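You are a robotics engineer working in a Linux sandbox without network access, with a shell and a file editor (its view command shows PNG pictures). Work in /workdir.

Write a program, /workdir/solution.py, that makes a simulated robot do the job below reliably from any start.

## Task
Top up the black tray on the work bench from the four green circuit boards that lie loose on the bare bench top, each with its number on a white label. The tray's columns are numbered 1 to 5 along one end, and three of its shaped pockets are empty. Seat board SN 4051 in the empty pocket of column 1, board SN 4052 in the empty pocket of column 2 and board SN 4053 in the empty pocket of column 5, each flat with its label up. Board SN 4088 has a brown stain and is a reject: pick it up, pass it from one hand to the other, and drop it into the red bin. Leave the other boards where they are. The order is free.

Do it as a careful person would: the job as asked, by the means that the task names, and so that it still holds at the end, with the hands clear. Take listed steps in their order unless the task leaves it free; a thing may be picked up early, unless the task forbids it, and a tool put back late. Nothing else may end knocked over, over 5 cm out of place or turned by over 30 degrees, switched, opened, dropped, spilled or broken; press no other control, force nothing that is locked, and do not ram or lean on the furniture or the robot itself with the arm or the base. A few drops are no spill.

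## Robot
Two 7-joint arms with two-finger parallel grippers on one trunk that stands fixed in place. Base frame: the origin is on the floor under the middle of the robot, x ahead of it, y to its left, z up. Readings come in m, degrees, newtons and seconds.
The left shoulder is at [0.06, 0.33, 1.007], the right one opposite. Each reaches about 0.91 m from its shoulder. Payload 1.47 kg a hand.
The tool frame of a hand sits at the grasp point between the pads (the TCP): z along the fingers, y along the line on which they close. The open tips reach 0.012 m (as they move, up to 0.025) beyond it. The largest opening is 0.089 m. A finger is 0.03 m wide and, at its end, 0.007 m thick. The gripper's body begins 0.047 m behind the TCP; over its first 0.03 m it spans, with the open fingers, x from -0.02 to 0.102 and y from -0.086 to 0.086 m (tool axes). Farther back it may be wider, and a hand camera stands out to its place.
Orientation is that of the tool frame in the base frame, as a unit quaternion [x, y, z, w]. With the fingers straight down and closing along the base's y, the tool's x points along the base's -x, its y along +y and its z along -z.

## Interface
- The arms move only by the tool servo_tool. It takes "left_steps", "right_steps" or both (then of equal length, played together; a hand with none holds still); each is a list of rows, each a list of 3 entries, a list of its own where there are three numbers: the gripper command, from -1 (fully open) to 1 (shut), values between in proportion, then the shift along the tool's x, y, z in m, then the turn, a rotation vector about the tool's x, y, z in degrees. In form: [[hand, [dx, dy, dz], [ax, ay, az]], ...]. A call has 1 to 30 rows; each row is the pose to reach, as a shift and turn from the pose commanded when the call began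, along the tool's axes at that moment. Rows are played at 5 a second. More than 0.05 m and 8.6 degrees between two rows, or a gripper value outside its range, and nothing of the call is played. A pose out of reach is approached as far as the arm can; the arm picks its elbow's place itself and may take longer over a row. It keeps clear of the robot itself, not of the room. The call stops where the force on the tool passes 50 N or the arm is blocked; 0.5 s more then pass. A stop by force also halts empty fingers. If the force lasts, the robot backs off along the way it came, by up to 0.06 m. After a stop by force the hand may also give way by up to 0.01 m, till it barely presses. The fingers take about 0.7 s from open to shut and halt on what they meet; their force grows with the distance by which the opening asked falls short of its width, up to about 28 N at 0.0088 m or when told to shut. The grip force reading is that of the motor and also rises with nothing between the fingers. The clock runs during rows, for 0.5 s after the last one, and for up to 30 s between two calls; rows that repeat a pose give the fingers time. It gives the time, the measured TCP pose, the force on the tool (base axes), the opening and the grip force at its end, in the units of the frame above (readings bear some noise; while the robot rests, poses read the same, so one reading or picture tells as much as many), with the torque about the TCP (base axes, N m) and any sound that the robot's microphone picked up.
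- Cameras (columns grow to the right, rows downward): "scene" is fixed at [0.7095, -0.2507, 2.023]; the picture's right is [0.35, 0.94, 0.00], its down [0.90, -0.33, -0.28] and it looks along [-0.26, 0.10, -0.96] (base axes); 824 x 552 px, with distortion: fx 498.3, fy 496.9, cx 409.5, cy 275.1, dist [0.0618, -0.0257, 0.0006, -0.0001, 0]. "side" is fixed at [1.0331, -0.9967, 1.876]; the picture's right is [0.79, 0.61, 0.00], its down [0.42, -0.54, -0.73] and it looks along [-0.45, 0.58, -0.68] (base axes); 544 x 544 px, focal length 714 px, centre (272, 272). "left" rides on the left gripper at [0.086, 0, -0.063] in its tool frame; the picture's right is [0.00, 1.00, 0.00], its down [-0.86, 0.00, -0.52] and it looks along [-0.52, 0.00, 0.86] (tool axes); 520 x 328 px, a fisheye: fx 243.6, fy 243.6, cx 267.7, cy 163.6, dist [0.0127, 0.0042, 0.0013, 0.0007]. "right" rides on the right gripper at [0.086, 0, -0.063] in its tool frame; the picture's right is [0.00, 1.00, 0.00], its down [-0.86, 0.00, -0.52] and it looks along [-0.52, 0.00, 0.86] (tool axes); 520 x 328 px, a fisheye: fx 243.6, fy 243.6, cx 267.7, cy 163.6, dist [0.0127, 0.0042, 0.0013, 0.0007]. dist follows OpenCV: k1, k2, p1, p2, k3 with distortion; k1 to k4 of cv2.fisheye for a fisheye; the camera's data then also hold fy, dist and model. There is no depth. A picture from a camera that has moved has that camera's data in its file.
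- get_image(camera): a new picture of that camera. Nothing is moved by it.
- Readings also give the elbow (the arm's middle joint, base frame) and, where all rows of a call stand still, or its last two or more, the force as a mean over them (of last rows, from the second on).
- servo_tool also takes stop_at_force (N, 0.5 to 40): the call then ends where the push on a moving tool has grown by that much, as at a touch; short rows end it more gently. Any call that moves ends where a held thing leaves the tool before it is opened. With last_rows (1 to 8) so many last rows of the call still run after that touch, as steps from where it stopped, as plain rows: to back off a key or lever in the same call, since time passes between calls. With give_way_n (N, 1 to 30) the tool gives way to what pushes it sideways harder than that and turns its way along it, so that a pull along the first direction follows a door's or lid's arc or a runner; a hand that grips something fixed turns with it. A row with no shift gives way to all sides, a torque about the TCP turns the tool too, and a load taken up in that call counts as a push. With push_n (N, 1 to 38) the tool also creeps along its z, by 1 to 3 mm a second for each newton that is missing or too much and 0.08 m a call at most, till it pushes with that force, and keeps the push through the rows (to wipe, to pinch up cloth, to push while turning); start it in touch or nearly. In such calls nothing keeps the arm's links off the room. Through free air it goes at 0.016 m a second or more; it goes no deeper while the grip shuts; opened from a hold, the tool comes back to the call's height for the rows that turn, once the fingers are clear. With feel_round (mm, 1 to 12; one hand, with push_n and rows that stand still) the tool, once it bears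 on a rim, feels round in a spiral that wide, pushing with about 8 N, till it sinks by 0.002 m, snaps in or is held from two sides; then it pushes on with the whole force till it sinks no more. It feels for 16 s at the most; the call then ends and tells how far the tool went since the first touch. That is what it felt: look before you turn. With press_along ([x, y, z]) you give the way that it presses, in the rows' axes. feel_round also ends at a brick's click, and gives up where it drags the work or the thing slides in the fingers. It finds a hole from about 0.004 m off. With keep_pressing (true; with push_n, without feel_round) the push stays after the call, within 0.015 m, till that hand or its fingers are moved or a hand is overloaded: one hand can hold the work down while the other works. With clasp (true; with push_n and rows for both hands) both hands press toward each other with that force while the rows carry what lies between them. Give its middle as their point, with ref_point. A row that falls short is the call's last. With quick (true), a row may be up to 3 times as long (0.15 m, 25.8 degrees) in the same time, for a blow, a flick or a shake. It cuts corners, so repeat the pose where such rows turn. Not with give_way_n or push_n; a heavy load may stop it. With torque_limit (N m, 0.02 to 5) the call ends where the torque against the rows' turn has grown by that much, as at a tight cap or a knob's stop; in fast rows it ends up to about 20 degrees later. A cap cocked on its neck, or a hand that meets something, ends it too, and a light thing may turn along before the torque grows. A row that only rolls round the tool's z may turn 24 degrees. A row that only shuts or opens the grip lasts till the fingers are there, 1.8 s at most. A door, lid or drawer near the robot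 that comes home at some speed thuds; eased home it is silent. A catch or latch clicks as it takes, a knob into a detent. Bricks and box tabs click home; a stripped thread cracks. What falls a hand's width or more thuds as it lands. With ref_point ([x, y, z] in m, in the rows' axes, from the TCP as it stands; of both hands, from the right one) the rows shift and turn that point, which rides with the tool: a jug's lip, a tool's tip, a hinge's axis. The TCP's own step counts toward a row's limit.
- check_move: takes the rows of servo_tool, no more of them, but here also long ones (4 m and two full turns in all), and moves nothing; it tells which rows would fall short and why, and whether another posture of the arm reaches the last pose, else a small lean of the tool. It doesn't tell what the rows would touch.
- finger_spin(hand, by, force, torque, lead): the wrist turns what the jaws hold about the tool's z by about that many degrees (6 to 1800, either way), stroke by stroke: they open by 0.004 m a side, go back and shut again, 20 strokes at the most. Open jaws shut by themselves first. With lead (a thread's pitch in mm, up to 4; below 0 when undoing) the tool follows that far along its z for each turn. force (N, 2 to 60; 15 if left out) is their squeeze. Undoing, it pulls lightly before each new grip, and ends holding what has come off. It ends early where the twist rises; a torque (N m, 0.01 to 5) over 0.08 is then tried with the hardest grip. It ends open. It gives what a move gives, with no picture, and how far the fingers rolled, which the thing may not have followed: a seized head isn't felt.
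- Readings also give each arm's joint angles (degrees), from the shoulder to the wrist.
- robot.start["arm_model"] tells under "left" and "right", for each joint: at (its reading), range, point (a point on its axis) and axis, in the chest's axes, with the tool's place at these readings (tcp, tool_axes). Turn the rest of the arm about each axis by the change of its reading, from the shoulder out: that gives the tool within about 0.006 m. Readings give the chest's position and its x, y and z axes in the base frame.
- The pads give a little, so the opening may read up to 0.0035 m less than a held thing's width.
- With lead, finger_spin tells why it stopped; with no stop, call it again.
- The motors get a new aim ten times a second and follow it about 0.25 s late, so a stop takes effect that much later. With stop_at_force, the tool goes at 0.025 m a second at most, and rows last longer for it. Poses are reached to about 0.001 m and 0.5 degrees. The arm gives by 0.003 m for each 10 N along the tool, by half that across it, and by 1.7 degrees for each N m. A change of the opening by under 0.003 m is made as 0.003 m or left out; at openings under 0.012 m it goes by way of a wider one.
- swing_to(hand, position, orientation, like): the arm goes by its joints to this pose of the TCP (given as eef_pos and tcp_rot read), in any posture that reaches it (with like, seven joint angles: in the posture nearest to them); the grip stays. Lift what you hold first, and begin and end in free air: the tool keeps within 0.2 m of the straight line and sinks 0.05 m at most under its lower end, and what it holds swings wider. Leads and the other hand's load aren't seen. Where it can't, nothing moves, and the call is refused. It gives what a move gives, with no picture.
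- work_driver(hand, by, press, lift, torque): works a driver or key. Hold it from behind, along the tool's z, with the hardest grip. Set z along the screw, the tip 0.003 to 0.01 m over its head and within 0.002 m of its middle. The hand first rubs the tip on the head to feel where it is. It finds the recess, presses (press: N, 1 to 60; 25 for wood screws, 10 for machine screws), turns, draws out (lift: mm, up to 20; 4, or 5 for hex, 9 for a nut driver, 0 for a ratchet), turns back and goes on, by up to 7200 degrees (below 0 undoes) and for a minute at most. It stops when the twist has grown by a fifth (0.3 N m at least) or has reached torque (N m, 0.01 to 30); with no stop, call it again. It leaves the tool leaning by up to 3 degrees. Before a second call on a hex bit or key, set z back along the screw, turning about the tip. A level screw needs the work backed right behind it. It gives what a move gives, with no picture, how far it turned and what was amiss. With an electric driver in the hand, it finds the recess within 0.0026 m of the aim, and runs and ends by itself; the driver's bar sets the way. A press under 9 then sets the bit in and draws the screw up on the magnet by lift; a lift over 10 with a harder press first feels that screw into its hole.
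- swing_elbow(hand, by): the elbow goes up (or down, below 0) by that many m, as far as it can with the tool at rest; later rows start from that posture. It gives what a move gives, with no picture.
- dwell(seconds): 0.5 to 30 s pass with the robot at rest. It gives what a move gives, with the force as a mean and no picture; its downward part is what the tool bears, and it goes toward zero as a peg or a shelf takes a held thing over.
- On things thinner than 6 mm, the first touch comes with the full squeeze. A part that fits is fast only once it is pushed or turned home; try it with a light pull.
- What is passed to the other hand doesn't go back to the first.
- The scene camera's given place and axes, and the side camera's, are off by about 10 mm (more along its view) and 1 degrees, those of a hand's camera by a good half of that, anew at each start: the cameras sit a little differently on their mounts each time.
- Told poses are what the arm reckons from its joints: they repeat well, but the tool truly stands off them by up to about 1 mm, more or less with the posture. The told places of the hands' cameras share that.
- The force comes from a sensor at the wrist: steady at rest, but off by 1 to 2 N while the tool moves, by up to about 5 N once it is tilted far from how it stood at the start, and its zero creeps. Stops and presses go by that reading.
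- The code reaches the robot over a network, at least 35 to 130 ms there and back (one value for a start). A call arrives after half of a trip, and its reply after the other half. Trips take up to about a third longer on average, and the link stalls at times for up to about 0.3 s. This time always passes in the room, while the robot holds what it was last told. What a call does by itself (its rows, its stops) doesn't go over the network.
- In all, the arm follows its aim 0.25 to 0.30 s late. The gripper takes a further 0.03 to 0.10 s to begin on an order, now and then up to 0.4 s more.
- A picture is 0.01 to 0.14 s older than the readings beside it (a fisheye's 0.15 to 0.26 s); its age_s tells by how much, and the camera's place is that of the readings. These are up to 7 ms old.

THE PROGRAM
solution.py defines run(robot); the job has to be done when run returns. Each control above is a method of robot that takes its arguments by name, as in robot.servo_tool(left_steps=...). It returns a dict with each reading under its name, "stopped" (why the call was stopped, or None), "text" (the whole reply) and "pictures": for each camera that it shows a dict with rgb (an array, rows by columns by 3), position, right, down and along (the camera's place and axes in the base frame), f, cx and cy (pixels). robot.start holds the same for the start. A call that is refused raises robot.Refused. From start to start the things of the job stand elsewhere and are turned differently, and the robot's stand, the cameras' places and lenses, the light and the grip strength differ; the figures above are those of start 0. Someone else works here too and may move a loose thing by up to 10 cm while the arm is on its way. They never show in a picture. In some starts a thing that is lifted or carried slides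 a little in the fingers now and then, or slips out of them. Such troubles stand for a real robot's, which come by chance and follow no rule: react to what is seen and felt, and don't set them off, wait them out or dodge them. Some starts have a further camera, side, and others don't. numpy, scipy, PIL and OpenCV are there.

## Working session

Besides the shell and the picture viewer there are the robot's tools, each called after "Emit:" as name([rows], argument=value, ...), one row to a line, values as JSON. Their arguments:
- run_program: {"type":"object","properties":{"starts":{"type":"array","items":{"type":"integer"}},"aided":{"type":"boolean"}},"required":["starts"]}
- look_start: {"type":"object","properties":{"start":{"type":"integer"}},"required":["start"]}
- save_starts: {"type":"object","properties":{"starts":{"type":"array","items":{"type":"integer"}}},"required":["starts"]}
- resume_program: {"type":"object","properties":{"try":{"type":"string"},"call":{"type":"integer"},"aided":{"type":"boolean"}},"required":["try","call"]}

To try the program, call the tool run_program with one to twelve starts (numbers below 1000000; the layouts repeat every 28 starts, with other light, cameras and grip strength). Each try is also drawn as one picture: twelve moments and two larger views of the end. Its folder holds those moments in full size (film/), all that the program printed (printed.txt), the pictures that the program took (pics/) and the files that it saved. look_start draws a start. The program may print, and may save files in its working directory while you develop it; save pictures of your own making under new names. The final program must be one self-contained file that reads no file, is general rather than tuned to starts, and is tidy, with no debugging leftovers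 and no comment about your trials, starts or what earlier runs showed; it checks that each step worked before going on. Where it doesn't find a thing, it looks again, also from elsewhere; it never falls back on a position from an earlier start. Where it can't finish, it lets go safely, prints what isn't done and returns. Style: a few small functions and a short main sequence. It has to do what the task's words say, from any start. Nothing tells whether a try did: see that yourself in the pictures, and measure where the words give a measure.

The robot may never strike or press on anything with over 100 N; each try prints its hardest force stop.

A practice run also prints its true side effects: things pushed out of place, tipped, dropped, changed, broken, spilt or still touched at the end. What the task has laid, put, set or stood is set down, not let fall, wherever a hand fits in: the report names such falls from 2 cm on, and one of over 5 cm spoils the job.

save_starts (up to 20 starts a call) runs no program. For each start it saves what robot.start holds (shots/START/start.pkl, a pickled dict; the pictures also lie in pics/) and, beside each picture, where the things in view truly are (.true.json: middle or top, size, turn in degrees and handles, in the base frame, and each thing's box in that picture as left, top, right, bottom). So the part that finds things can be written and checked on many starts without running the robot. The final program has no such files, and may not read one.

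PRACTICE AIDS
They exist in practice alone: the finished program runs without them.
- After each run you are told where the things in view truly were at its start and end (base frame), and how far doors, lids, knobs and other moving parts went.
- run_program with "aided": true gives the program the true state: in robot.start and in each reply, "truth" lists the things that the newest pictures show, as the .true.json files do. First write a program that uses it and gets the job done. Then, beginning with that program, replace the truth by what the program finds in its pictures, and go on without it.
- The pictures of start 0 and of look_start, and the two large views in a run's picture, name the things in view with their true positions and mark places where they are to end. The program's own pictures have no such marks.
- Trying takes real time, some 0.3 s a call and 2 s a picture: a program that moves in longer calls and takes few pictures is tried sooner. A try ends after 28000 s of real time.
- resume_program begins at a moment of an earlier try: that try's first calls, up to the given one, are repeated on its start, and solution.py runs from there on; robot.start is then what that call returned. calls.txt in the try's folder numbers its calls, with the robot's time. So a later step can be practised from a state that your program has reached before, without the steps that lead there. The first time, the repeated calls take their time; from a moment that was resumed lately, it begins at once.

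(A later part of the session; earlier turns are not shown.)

Emit:
run_program(starts=[0,9,37,65,93,121,35,63], aided=true)

```text
start 0: the program ran to its end; ended at 19 s after 13 calls; force stops 0; side effects: none; picture: runs/010_start0/film.png
truly, at the start (base frame, m): circuit board middle [0.469, 0.354, 0.887], turned 158.0 degrees; rework bin middle [0.46, -0.452, 0.91], turned 180.0 degrees; circuit board middle [0.533, 0.225, 0.887], turned -175.0 degrees; station tray pocket B1 top [0.61, -0.005, 0.911], turned -90.0 degrees; circuit board middle [0.43, 0.122, 0.887], turned 83.0 degrees; station tray pocket B2 top [0.61, -0.079, 0.911], turned -90.0 degrees; circuit board middle [0.742, -0.493, 0.887], turned -159.0 degrees; station tray pocket A5 top [0.498, -0.299, 0.911], turned -90.0 degrees; circuit board middle [0.498, -0.152, 0.918], turned -91.0 degrees; circuit board middle [0.498, -0.225, 0.918], turned -90.0 degrees; circuit board middle [0.498, -0.078, 0.918], turned -91.0 degrees; circuit board middle [0.498, -0.005, 0.918], turned -90.0 degrees; circuit board middle [0.61, -0.153, 0.918], turned -90.0 degrees; circuit board middle [0.61, -0.225, 0.918], turned -90.0 degrees; circuit board middle [0.61, -0.299, 0.918], turned -89.0 degrees; station tray middle [0.66, -0.152, 0.917], turned -90.0 degrees
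truly, at the end (base frame, m): circuit board middle [0.481, 0.299, 0.885], turned 2.0 degrees; rework bin middle [0.46, -0.452, 0.91], turned 180.0 degrees; circuit board middle [0.533, 0.225, 0.887], turned -175.0 degrees; station tray pocket B1 top [0.61, -0.005, 0.911], turned -90.0 degrees; circuit board middle [0.43, 0.122, 0.887], turned 83.0 degrees; station tray pocket B2 top [0.61, -0.079, 0.911], turned -90.0 degrees; circuit board middle [0.742, -0.493, 0.887], turned -159.0 degrees; station tray pocket A5 top [0.498, -0.299, 0.911], turned -90.0 degrees; green start button middle [0.695, 0.39, 0.961], slid to -0.0 (shut 0.0, open 0.004); tester power switch middle [0.697, 0.21, 0.966], turned to 0.0 degrees (shut 0.0, open 90.0); circuit board middle [0.498, -0.152, 0.918], turned -91.0 degrees; circuit board middle [0.498, -0.225, 0.918], turned -90.0 degrees; circuit board middle [0.498, -0.078, 0.918], turned -91.0 degrees; circuit board middle [0.498, -0.005, 0.918], turned -90.0 degrees; circuit board middle [0.61, -0.153, 0.918], turned -90.0 degrees; circuit board middle [0.61, -0.225, 0.918], turned -90.0 degrees
truly, parts that move: tester power switch turns from 0 (shut) to 90 (open) degrees: 0 at the start, 0 to 0 on the way, 0 at the end; green start button slides from 0 (shut) to 4 (open) mm: -0 at the start, -0 to -0 on the way, -0 at the end

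start 9: the program ran to its end; ended at 650 s after 442 calls; force stops 0; side effects: none; picture: runs/010_start9/film.png
truly, at the start (base frame, m): circuit board middle [0.449, 0.451, 0.887], turned -103.0 degrees; rework bin middle [0.46, -0.454, 0.91], turned 180.0 degrees; circuit board middle [0.525, 0.303, 0.887], turned 65.0 degrees; station tray pocket B1 top [0.61, -0.007, 0.911], turned -90.0 degrees; circuit board middle [0.484, 0.138, 0.887], turned 42.0 degrees; station tray pocket B2 top [0.61, -0.081, 0.911], turned -90.0 degrees; circuit board middle [0.816, -0.48, 0.887], turned 123.0 degrees; station tray pocket A5 top [0.498, -0.301, 0.911], turned -90.0 degrees; circuit board middle [0.498, -0.007, 0.918], turned -90.0 degrees; circuit board middle [0.498, -0.08, 0.918], turned -91.0 degrees; circuit board middle [0.498, -0.227, 0.918], turned -90.0 degrees; circuit board middle [0.498, -0.154, 0.918], turned -91.0 degrees; tester power switch middle [0.697, 0.21, 0.966], turned to 0.0 degrees (shut 0.0, open 90.0); circuit board middle [0.61, -0.227, 0.918], turned -90.0 degrees; circuit board middle [0.61, -0.155, 0.918], turned -90.0 degrees; circuit board middle [0.61, -0.301, 0.918], turned -89.0 degrees
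truly, at the end (base frame, m): circuit board middle [0.493, 0.469, 0.885], turned 109.0 degrees; rework bin middle [0.46, -0.454, 0.91], turned 180.0 degrees; circuit board middle [0.525, 0.303, 0.887], turned 65.0 degrees; station tray pocket B1 top [0.61, -0.007, 0.911], turned -90.0 degrees; circuit board middle [0.484, 0.138, 0.887], turned 42.0 degrees; station tray pocket B2 top [0.61, -0.081, 0.911], turned -90.0 degrees; circuit board middle [0.816, -0.48, 0.887], turned 123.0 degrees; station tray pocket A5 top [0.498, -0.301, 0.911], turned -90.0 degrees; green start button middle [0.695, 0.39, 0.961], slid to -0.0 (shut 0.0, open 0.004); tester power switch middle [0.697, 0.21, 0.966], turned to 0.0 degrees (shut 0.0, open 90.0); circuit board middle [0.498, -0.227, 0.918], turned -90.0 degrees; circuit board middle [0.498, -0.154, 0.918], turned -91.0 degrees; circuit board middle [0.498, -0.08, 0.918], turned -91.0 degrees; yellow read button middle [0.795, 0.672, 0.914], slid to -0.0 (shut 0.0, open 0.004); circuit board middle [0.498, -0.007, 0.918], turned -90.0 degrees; circuit board middle [0.61, -0.227, 0.918], turned -90.0 degrees
truly, parts that move: tester power switch turns from 0 (shut) to 90 (open) degrees: 0 at the start, 0 to 0 on the way, 0 at the end; green start button slides from 0 (shut) to 4 (open) mm: -0 at the start, -0 to -0 on the way, -0 at the end; yellow read button slides from 0 (shut) to 4 (open) mm: -0 at the start, -0 to -0 on the way, -0 at the end

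start 37: the program ran to its end; ended at 152 s after 99 calls; force stops 0; side effects: none; picture: runs/010_start37/film.png
truly, at the start (base frame, m): circuit board middle [0.449, 0.451, 0.887], turned -103.0 degrees; rework bin middle [0.46, -0.454, 0.91], turned 180.0 degrees; circuit board middle [0.525, 0.303, 0.887], turned 65.0 degrees; station tray pocket B1 top [0.61, -0.007, 0.911], turned -90.0 degrees; circuit board middle [0.484, 0.138, 0.887], turned 42.0 degrees; station tray pocket B2 top [0.61, -0.081, 0.911], turned -90.0 degrees; circuit board middle [0.816, -0.48, 0.887], turned 123.0 degrees; station tray pocket A5 top [0.498, -0.301, 0.911], turned -90.0 degrees; circuit board middle [0.498, -0.154, 0.918], turned -91.0 degrees; circuit board middle [0.498, -0.007, 0.918], turned -90.0 degrees; circuit board middle [0.498, -0.227, 0.918], turned -90.0 degrees; circuit board middle [0.498, -0.08, 0.918], turned -91.0 degrees; circuit board middle [0.61, -0.155, 0.918], turned -90.0 degrees; circuit board middle [0.61, -0.227, 0.918], turned -90.0 degrees; circuit board middle [0.61, -0.301, 0.918], turned -89.0 degrees; tester power switch middle [0.697, 0.21, 0.966], turned to 0.0 degrees (shut 0.0, open 90.0)
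truly, at the end (base frame, m): circuit board middle [0.47, 0.452, 0.887], turned -103.0 degrees; rework bin middle [0.46, -0.454, 0.91], turned 180.0 degrees; circuit board middle [0.525, 0.303, 0.887], turned 65.0 degrees; station tray pocket B1 top [0.61, -0.007, 0.911], turned -90.0 degrees; circuit board middle [0.484, 0.138, 0.887], turned 42.0 degrees; station tray pocket B2 top [0.61, -0.081, 0.911], turned -90.0 degrees; circuit board middle [0.816, -0.48, 0.887], turned 123.0 degrees; station tray pocket A5 top [0.498, -0.301, 0.911], turned -90.0 degrees; green start button middle [0.695, 0.39, 0.961], slid to -0.0 (shut 0.0, open 0.004); circuit board middle [0.498, -0.154, 0.918], turned -91.0 degrees; circuit board middle [0.498, -0.227, 0.918], turned -90.0 degrees; circuit board middle [0.498, -0.08, 0.918], turned -91.0 degrees; tester power switch middle [0.697, 0.21, 0.966], turned to 0.0 degrees (shut 0.0, open 90.0); circuit board middle [0.498, -0.007, 0.918], turned -90.0 degrees; circuit board middle [0.61, -0.155, 0.918], turned -90.0 degrees; circuit board middle [0.61, -0.227, 0.918], turned -90.0 degrees
truly, parts that move: tester power switch turns from 0 (shut) to 90 (open) degrees: 0 at the start, 0 to 0 on the way, 0 at the end; green start button slides from 0 (shut) to 4 (open) mm: -0 at the start, -0 to -0 on the way, -0 at the end; yellow read button slides from 0 (shut) to 4 (open) mm: -0 at the start, -0 to -0 on the way, -0 at the end

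start 65: the program ran to its end; ended at 159 s after 99 calls; force stops 0; side effects: none; picture: runs/010_start65/film.png
truly, at the start (base frame, m): circuit board middle [0.449, 0.451, 0.887], turned -103.0 degrees; rework bin middle [0.46, -0.454, 0.91], turned 180.0 degrees; circuit board middle [0.525, 0.303, 0.887], turned 65.0 degrees; station tray pocket B1 top [0.61, -0.007, 0.911], turned -90.0 degrees; circuit board middle [0.484, 0.138, 0.887], turned 42.0 degrees; station tray pocket B2 top [0.61, -0.081, 0.911], turned -90.0 degrees; circuit board middle [0.816, -0.48, 0.887], turned 123.0 degrees; station tray pocket A5 top [0.498, -0.301, 0.911], turned -90.0 degrees; circuit board middle [0.498, -0.227, 0.918], turned -90.0 degrees; circuit board middle [0.498, -0.154, 0.918], turned -91.0 degrees; circuit board middle [0.498, -0.08, 0.918], turned -91.0 degrees; circuit board middle [0.498, -0.007, 0.918], turned -90.0 degrees; circuit board middle [0.61, -0.227, 0.918], turned -90.0 degrees; circuit board middle [0.61, -0.155, 0.918], turned -90.0 degrees; circuit board middle [0.61, -0.301, 0.918], turned -89.0 degrees; tester power switch middle [0.697, 0.21, 0.966], turned to 0.0 degrees (shut 0.0, open 90.0)
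truly, at the end (base frame, m): circuit board middle [0.471, 0.451, 0.887], turned -103.0 degrees; rework bin middle [0.46, -0.454, 0.91], turned 180.0 degrees; circuit board middle [0.525, 0.303, 0.887], turned 65.0 degrees; station tray pocket B1 top [0.61, -0.007, 0.911], turned -90.0 degrees; circuit board middle [0.484, 0.138, 0.887], turned 42.0 degrees; station tray pocket B2 top [0.61, -0.081, 0.911], turned -90.0 degrees; circuit board middle [0.816, -0.48, 0.887], turned 123.0 degrees; station tray pocket A5 top [0.498, -0.301, 0.911], turned -90.0 degrees; green start button middle [0.695, 0.39, 0.961], slid to -0.0 (shut 0.0, open 0.004); circuit board middle [0.498, -0.227, 0.918], turned -90.0 degrees; circuit board middle [0.498, -0.154, 0.918], turned -91.0 degrees; tester power switch middle [0.697, 0.21, 0.966], turned to 0.0 degrees (shut 0.0, open 90.0); circuit board middle [0.498, -0.08, 0.918], turned -91.0 degrees; circuit board middle [0.498, -0.007, 0.918], turned -90.0 degrees; yellow read button middle [0.795, 0.672, 0.914], slid to -0.0 (shut 0.0, open 0.004); circuit board middle [0.61, -0.227, 0.918], turned -90.0 degrees
truly, parts that move: tester power switch turns from 0 (shut) to 90 (open) degrees: 0 at the start, 0 to 0 on the way, 0 at the end; green start button slides from 0 (shut) to 4 (open) mm: -0 at the start, -0 to -0 on the way, -0 at the end; yellow read button slides from 0 (shut) to 4 (open) mm: -0 at the start, -0 to -0 on the way, -0 at the end

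start 93: the program ran to its end; ended at 836 s after 530 calls; force stops 0; side effects: none; picture: runs/010_start93/film.png
truly, at the start (base frame, m): circuit board middle [0.449, 0.451, 0.887], turned -103.0 degrees; rework bin middle [0.46, -0.454, 0.91], turned 180.0 degrees; circuit board middle [0.525, 0.303, 0.887], turned 65.0 degrees; station tray pocket B1 top [0.61, -0.007, 0.911], turned -90.0 degrees; circuit board middle [0.484, 0.138, 0.887], turned 42.0 degrees; station tray pocket B2 top [0.61, -0.081, 0.911], turned -90.0 degrees; circuit board middle [0.816, -0.48, 0.887], turned 123.0 degrees; station tray pocket A5 top [0.498, -0.301, 0.911], turned -90.0 degrees; circuit board middle [0.498, -0.154, 0.918], turned -91.0 degrees; circuit board middle [0.498, -0.227, 0.918], turned -90.0 degrees; circuit board middle [0.498, -0.08, 0.918], turned -91.0 degrees; circuit board middle [0.498, -0.007, 0.918], turned -90.0 degrees; circuit board middle [0.61, -0.155, 0.918], turned -90.0 degrees; circuit board middle [0.61, -0.227, 0.918], turned -90.0 degrees; circuit board middle [0.61, -0.301, 0.918], turned -89.0 degrees; tester power switch middle [0.697, 0.21, 0.966], turned to 0.0 degrees (shut 0.0, open 90.0)
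truly, at the end (base frame, m): circuit board middle [0.47, 0.48, 0.887], turned -106.0 degrees; rework bin middle [0.46, -0.454, 0.91], turned 180.0 degrees; circuit board middle [0.525, 0.303, 0.887], turned 65.0 degrees; station tray pocket B1 top [0.61, -0.007, 0.911], turned -90.0 degrees; circuit board middle [0.484, 0.138, 0.887], turned 42.0 degrees; station tray pocket B2 top [0.61, -0.081, 0.911], turned -90.0 degrees; circuit board middle [0.816, -0.48, 0.887], turned 123.0 degrees; station tray pocket A5 top [0.498, -0.301, 0.911], turned -90.0 degrees; green start button middle [0.695, 0.39, 0.961], slid to -0.0 (shut 0.0, open 0.004); circuit board middle [0.498, -0.154, 0.918], turned -91.0 degrees; circuit board middle [0.498, -0.227, 0.918], turned -90.0 degrees; circuit board middle [0.498, -0.08, 0.918], turned -91.0 degrees; tester power switch middle [0.697, 0.21, 0.966], turned to 0.0 degrees (shut 0.0, open 90.0); circuit board middle [0.498, -0.007, 0.918], turned -90.0 degrees; circuit board middle [0.61, -0.155, 0.918], turned -90.0 degrees; circuit board middle [0.61, -0.227, 0.918], turned -90.0 degrees
truly, parts that move: tester power switch turns from 0 (shut) to 90 (open) degrees: 0 at the start, 0 to 0 on the way, 0 at the end; green start button slides from 0 (shut) to 4 (open) mm: -0 at the start, -0 to -0 on the way, -0 at the end; yellow read button slides from 0 (shut) to 4 (open) mm: -0 at the start, -0 to -0 on the way, -0 at the end

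start 121: the program ran to its end; ended at 160 s after 99 calls; force stops 0; side effects: none; picture: runs/010_start121/film.png
truly, at the start (base frame, m): circuit board middle [0.449, 0.451, 0.887], turned -103.0 degrees; rework bin middle [0.46, -0.454, 0.91], turned 180.0 degrees; circuit board middle [0.525, 0.303, 0.887], turned 65.0 degrees; station tray pocket B1 top [0.61, -0.007, 0.911], turned -90.0 degrees; circuit board middle [0.484, 0.138, 0.887], turned 42.0 degrees; station tray pocket B2 top [0.61, -0.081, 0.911], turned -90.0 degrees; circuit board middle [0.816, -0.48, 0.887], turned 123.0 degrees; station tray pocket A5 top [0.498, -0.301, 0.911], turned -90.0 degrees; circuit board middle [0.498, -0.007, 0.918], turned -90.0 degrees; circuit board middle [0.498, -0.154, 0.918], turned -91.0 degrees; circuit board middle [0.498, -0.227, 0.918], turned -90.0 degrees; circuit board middle [0.498, -0.08, 0.918], turned -91.0 degrees; tester power switch middle [0.697, 0.21, 0.966], turned to 0.0 degrees (shut 0.0, open 90.0); circuit board middle [0.61, -0.155, 0.918], turned -90.0 degrees; circuit board middle [0.61, -0.227, 0.918], turned -90.0 degrees; circuit board middle [0.61, -0.301, 0.918], turned -89.0 degrees
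truly, at the end (base frame, m): circuit board middle [0.471, 0.451, 0.887], turned -103.0 degrees; rework bin middle [0.46, -0.454, 0.91], turned 180.0 degrees; circuit board middle [0.525, 0.303, 0.887], turned 65.0 degrees; station tray pocket B1 top [0.61, -0.007, 0.911], turned -90.0 degrees; circuit board middle [0.484, 0.138, 0.887], turned 42.0 degrees; station tray pocket B2 top [0.61, -0.081, 0.911], turned -90.0 degrees; circuit board middle [0.816, -0.48, 0.887], turned 123.0 degrees; station tray pocket A5 top [0.498, -0.301, 0.911], turned -90.0 degrees; green start button middle [0.695, 0.39, 0.961], slid to -0.0 (shut 0.0, open 0.004); tester power switch middle [0.697, 0.21, 0.966], turned to 0.0 degrees (shut 0.0, open 90.0); circuit board middle [0.498, -0.154, 0.918], turned -91.0 degrees; circuit board middle [0.498, -0.227, 0.918], turned -90.0 degrees; yellow read button middle [0.795, 0.672, 0.914], slid to -0.0 (shut 0.0, open 0.004); circuit board middle [0.498, -0.08, 0.918], turned -91.0 degrees; circuit board middle [0.498, -0.007, 0.918], turned -90.0 degrees; passed bin middle [0.73, 0.8, 0.91], turned 180.0 degrees
truly, parts that move: tester power switch turns from 0 (shut) to 90 (open) degrees: 0 at the start, 0 to 0 on the way, 0 at the end; green start button slides from 0 (shut) to 4 (open) mm: -0 at the start, -0 to -0 on the way, -0 at the end; yellow read button slides from 0 (shut) to 4 (open) mm: -0 at the start, -0 to -0 on the way, -0 at the end

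start 35: the program ran to its end; ended at 733 s after 479 calls; force stops 0; side effects: none; picture: runs/010_start35/film.png
truly, at the start (base frame, m): circuit board middle [0.475, 0.517, 0.887], turned -107.0 degrees; rework bin middle [0.458, -0.477, 0.91], turned -179.0 degrees; circuit board middle [0.561, 0.343, 0.887], turned -131.0 degrees; station tray pocket B1 top [0.61, 0.04, 0.914], turned -90.0 degrees; circuit board middle [0.559, 0.199, 0.887], turned 120.0 degrees; station tray pocket B2 top [0.61, -0.034, 0.913], turned -90.0 degrees; circuit board middle [0.757, -0.424, 0.887], turned -164.0 degrees; station tray pocket A5 top [0.498, -0.254, 0.911], turned -90.0 degrees; circuit board middle [0.498, -0.18, 0.919], turned -90.0 degrees; circuit board middle [0.498, -0.107, 0.919], turned -91.0 degrees; circuit board middle [0.498, -0.034, 0.92], turned -91.0 degrees; circuit board middle [0.498, 0.04, 0.92], turned -90.0 degrees; circuit board middle [0.61, -0.18, 0.919], turned -90.0 degrees; circuit board middle [0.61, -0.108, 0.919], turned -90.0 degrees; circuit board middle [0.61, -0.254, 0.918], turned -89.0 degrees; station tray middle [0.66, -0.108, 0.919], turned -90.0 degrees
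truly, at the end (base frame, m): circuit board middle [0.469, 0.572, 0.887], turned -115.0 degrees; rework bin middle [0.458, -0.477, 0.91], turned -179.0 degrees; circuit board middle [0.561, 0.343, 0.887], turned -131.0 degrees; station tray pocket B1 top [0.61, 0.04, 0.914], turned -90.0 degrees; circuit board middle [0.559, 0.199, 0.887], turned 120.0 degrees; station tray pocket B2 top [0.61, -0.034, 0.913], turned -90.0 degrees; circuit board middle [0.757, -0.424, 0.887], turned -164.0 degrees; station tray pocket A5 top [0.498, -0.254, 0.911], turned -90.0 degrees; green start button middle [0.695, 0.34, 0.961], slid to -0.0 (shut 0.0, open 0.004); circuit board middle [0.498, -0.18, 0.919], turned -90.0 degrees; circuit board middle [0.498, -0.107, 0.919], turned -91.0 degrees; yellow read button middle [0.795, 0.622, 0.914], slid to -0.0 (shut 0.0, open 0.004); passed bin middle [0.73, 0.75, 0.91], turned 180.0 degrees; circuit board middle [0.498, -0.034, 0.92], turned -91.0 degrees; circuit board middle [0.498, 0.04, 0.92], turned -90.0 degrees; circuit board middle [0.61, -0.18, 0.919], turned -90.0 degrees
truly, parts that move: green start button slides from 0 (shut) to 4 (open) mm: -0 at the start, -0 to -0 on the way, -0 at the end; yellow read button slides from 0 (shut) to 4 (open) mm: -0 at the start, -0 to -0 on the way, -0 at the end; tester power switch turns from 0 (shut) to 90 (open) degrees: 0 at the start, 0 to 0 on the way, 0 at the end

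start 63: the program ran to its end; ended at 157 s after 99 calls; force stops 0; side effects: none; picture: runs/010_start63/film.png
truly, at the start (base frame, m): circuit board middle [0.475, 0.517, 0.887], turned -107.0 degrees; rework bin middle [0.458, -0.477, 0.91], turned -179.0 degrees; circuit board middle [0.561, 0.343, 0.887], turned -131.0 degrees; station tray pocket B1 top [0.61, 0.04, 0.914], turned -90.0 degrees; circuit board middle [0.559, 0.199, 0.887], turned 120.0 degrees; station tray pocket B2 top [0.61, -0.034, 0.913], turned -90.0 degrees; circuit board middle [0.757, -0.424, 0.887], turned -164.0 degrees; station tray pocket A5 top [0.498, -0.254, 0.911], turned -90.0 degrees; circuit board middle [0.498, -0.107, 0.919], turned -91.0 degrees; circuit board middle [0.498, -0.18, 0.919], turned -90.0 degrees; circuit board middle [0.498, 0.04, 0.92], turned -90.0 degrees; circuit board middle [0.498, -0.034, 0.92], turned -91.0 degrees; circuit board middle [0.61, -0.108, 0.919], turned -90.0 degrees; circuit board middle [0.61, -0.18, 0.919], turned -90.0 degrees; circuit board middle [0.61, -0.254, 0.918], turned -89.0 degrees; tester power switch middle [0.697, 0.16, 0.966], turned to 0.0 degrees (shut 0.0, open 90.0)
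truly, at the end (base frame, m): circuit board middle [0.471, 0.518, 0.887], turned -107.0 degrees; rework bin middle [0.458, -0.477, 0.91], turned -179.0 degrees; circuit board middle [0.561, 0.343, 0.887], turned -131.0 degrees; station tray pocket B1 top [0.61, 0.04, 0.914], turned -90.0 degrees; circuit board middle [0.559, 0.199, 0.887], turned 120.0 degrees; station tray pocket B2 top [0.61, -0.034, 0.913], turned -90.0 degrees; circuit board middle [0.757, -0.424, 0.887], turned -164.0 degrees; station tray pocket A5 top [0.498, -0.254, 0.911], turned -90.0 degrees; green start button middle [0.695, 0.34, 0.961], slid to -0.0 (shut 0.0, open 0.004); yellow read button middle [0.795, 0.622, 0.914], slid to -0.0 (shut 0.0, open 0.004); circuit board middle [0.498, -0.107, 0.919], turned -91.0 degrees; circuit board middle [0.498, -0.18, 0.919], turned -90.0 degrees; circuit board middle [0.498, -0.034, 0.92], turned -91.0 degrees; passed bin middle [0.73, 0.75, 0.91], turned 180.0 degrees; circuit board middle [0.498, 0.04, 0.92], turned -90.0 degrees; circuit board middle [0.61, -0.108, 0.919], turned -90.0 degrees
truly, parts that move: tester power switch turns from 0 (shut) to 90 (open) degrees: 0 at the start, 0 to 0 on the way, 0 at the end; green start button slides from 0 (shut) to 4 (open) mm: -0 at the start, -0 to -0 on the way, -0 at the end; yellow read button slides from 0 (shut) to 4 (open) mm: -0 at the start, -0 to -0 on the way, -0 at the end
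```

```bash
cd /workdir; ls; ls dev runs; for s in 0 9 93 35; do echo "== $s"; cat runs/010_start$s/events.txt | tail -40; done
```

```text
dev
pics
runs
shots
solution.py
start0
dev:
base.py
c0.npy
cal1.py
cal2.py
cal3.py
cal4.py
expl.py
final.py
he.py
kin.py
labels.pkl
lib.py
means.pkl
mk.sh
p0.py
p1.py
p2.py
p3.py
p4.py
p5.py
t_b.py
t_f.py
t_fing.py
t_fing2.py
t_fit.py
t_free.py
t_g.py
t_hand.py
t_ik.py
t_l.py
t_l2.py
t_l3.py
t_list.py
t_list2.py
t_plan.py
t_s.py
t_spot.py
t_t.py
t_top.py
t_v.py
util.py
v
w.py
x1.py
x2.py

runs:
003_start0
004_start0
005_start0
006_start0
007_start11
007_start13
007_start16
007_start17
007_start20
007_start3
008_start0
008_start14
009_start0
009_start28
009_start7
009_start9
010_start0
010_start121
010_start35
010_start37
010_start63
010_start65
010_start9
010_start93
== 0
0 0.0352: drop k=0 t=1.8 z=0.101 end tilt 176 off 0.056
== 9
0 0.0352: kept 0.0352 end tilt 0 off 0.001
90 0.0166: kept 0.0166 end tilt 0 off 0.000
0 0.0349: drop k=0 t=1.6 z=0.096 end tilt 0 off 0.016
90 0.0166: drop k=0 t=1.5 z=0.099 end tilt 0 off 0.019
0 0.0352: drop k=5 t=11.7 z=0.100 end tilt 0 off 0.011
90 0.0166: drop k=1 t=2.9 z=0.100 end tilt 0 off 0.009
0 0.0352: drop k=6 t=12.5 z=0.101 end tilt 0 off 0.007
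90 0.0173: drop k=7 t=14.8 z=0.100 end tilt 0 off 0.027
0 0.0349: kept 0.0349 end tilt 0 off 0.001
90 0.0166: kept 0.0166 end tilt 0 off 0.001
0 0.0349: kept 0.0349 end tilt 0 off 0.001
90 0.0166: drop k=0 t=1.8 z=0.101 end tilt 0 off 0.007
0 0.0352: drop k=0 t=1.5 z=0.099 end tilt 0 off 0.009
90 0.0166: drop k=6 t=12.9 z=0.100 end tilt 0 off 0.037
0 0.0352: drop k=3 t=7.2 z=0.102 end tilt 0 off 0.042
90 0.0173: kept 0.0166 end tilt 0 off 0.001
0 0.0349: drop k=5 t=10.4 z=0.101 end tilt 0 off 0.041
90 0.0166: kept 0.0166 end tilt 0 off 0.001
0 0.0352: drop k=0 t=1.4 z=0.080 end tilt 0 off 0.005
90 0.0166: drop k=3 t=6.7 z=0.100 end tilt 0 off 0.042
0 0.0352: drop k=4 t=8.3 z=0.100 end tilt 0 off 0.040
90 0.0166: drop k=0 t=1.5 z=0.100 end tilt 176 off 0.029
== 93
0 0.0349: drop k=1 t=3.2 z=0.100 end tilt 0 off 0.002
90 0.0173: kept 0.0173 end tilt 0 off 0.006
0 0.0353: kept 0.0353 end tilt 0 off 0.001
90 0.0173: kept 0.0169 end tilt 0 off 0.000
0 0.0349: kept 0.0349 end tilt 0 off 0.001
90 0.0173: drop k=4 t=9.5 z=0.100 end tilt 0 off 0.008
0 0.0353: kept 0.0349 end tilt 0 off 0.001
90 0.0169: drop k=6 t=13.2 z=0.101 end tilt 0 off 0.040
0 0.0353: kept 0.0353 end tilt 0 off 0.001
90 0.0169: kept 0.0169 end tilt 0 off 0.002
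0 0.0353: kept 0.0 end tilt 0 off 0.010
90 0.0169: kept 0.0169 end tilt 0 off 0.001
0 0.0349: drop k=0 t=1.5 z=0.081 end tilt 0 off 0.006
90 0.0173: kept 0.0169 end tilt 0 off 0.001
0 0.0353: kept 0.0349 end tilt 0 off 0.001
90 0.0173: drop k=0 t=1.4 z=0.076 end tilt 0 off 0.008
0 0.0353: drop k=2 t=4.7 z=0.100 end tilt 0 off 0.038
90 0.0173: kept 0.0169 end tilt 0 off 0.001
0 0.0349: drop k=0 t=1.5 z=0.085 end tilt 0 off 0.008
90 0.0169: kept 0.0169 end tilt 0 off 0.001
0 0.0349: drop k=0 t=1.6 z=0.090 end tilt 0 off 0.010
90 0.0169: kept 0.0169 end tilt 0 off 0.001
0 0.0349: kept 0.0349 end tilt 0 off 0.001
90 0.0169: drop k=7 t=15.1 z=0.099 end tilt 0 off 0.028
== 35
0 0.0348: drop k=4 t=8.5 z=0.100 end tilt 0 off 0.041
90 0.0168: drop k=0 t=1.4 z=0.076 end tilt 0 off 0.009
0 0.0348: drop k=2 t=4.7 z=0.100 end tilt 0 off 0.041
90 0.0168: drop k=3 t=7.2 z=0.100 end tilt 0 off 0.042
0 0.0351: drop k=3 t=7.1 z=0.101 end tilt 0 off 0.003
90 0.0171: kept 0.0168 end tilt 0 off 0.000
0 0.0348: drop k=5 t=10.6 z=0.100 end tilt 0 off 0.045
90 0.0171: kept 0.0168 end tilt 0 off 0.001
0 0.0351: drop k=0 t=1.6 z=0.096 end tilt 0 off 0.014
90 0.0171: drop k=0 t=1.5 z=0.100 end tilt 0 off 0.002
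0 0.0348: drop k=7 t=15.4 z=0.100 end tilt 0 off 0.026
90 0.0171: kept 0.0168 end tilt 0 off 0.001
0 0.0351: drop k=2 t=5.5 z=0.100 end tilt 0 off 0.040
90 0.0171: kept 0.0168 end tilt 0 off 0.001
0 0.0351: drop k=2 t=4.9 z=0.100 end tilt 0 off 0.042
90 0.0171: drop k=4 t=9.6 z=0.100 end tilt 0 off 0.008
0 0.0351: kept 0.0351 end tilt 0 off 0.001
90 0.0171: drop k=4 t=8.9 z=0.100 end tilt 0 off 0.044
0 0.0351: drop k=0 t=1.7 z=0.100 end tilt 0 off 0.031
90 0.0171: drop k=0 t=1.4 z=0.088 end tilt 0 off 0.008
0 0.0351: kept 0.0351 end tilt 0 off 0.001
90 0.0171: kept 0.0168 end tilt 0 off 0.000
0 0.0351: kept 0.0351 end tilt 0 off 0.001
90 0.0171: drop k=5 t=10.5 z=0.099 end tilt 0 off 0.026
```

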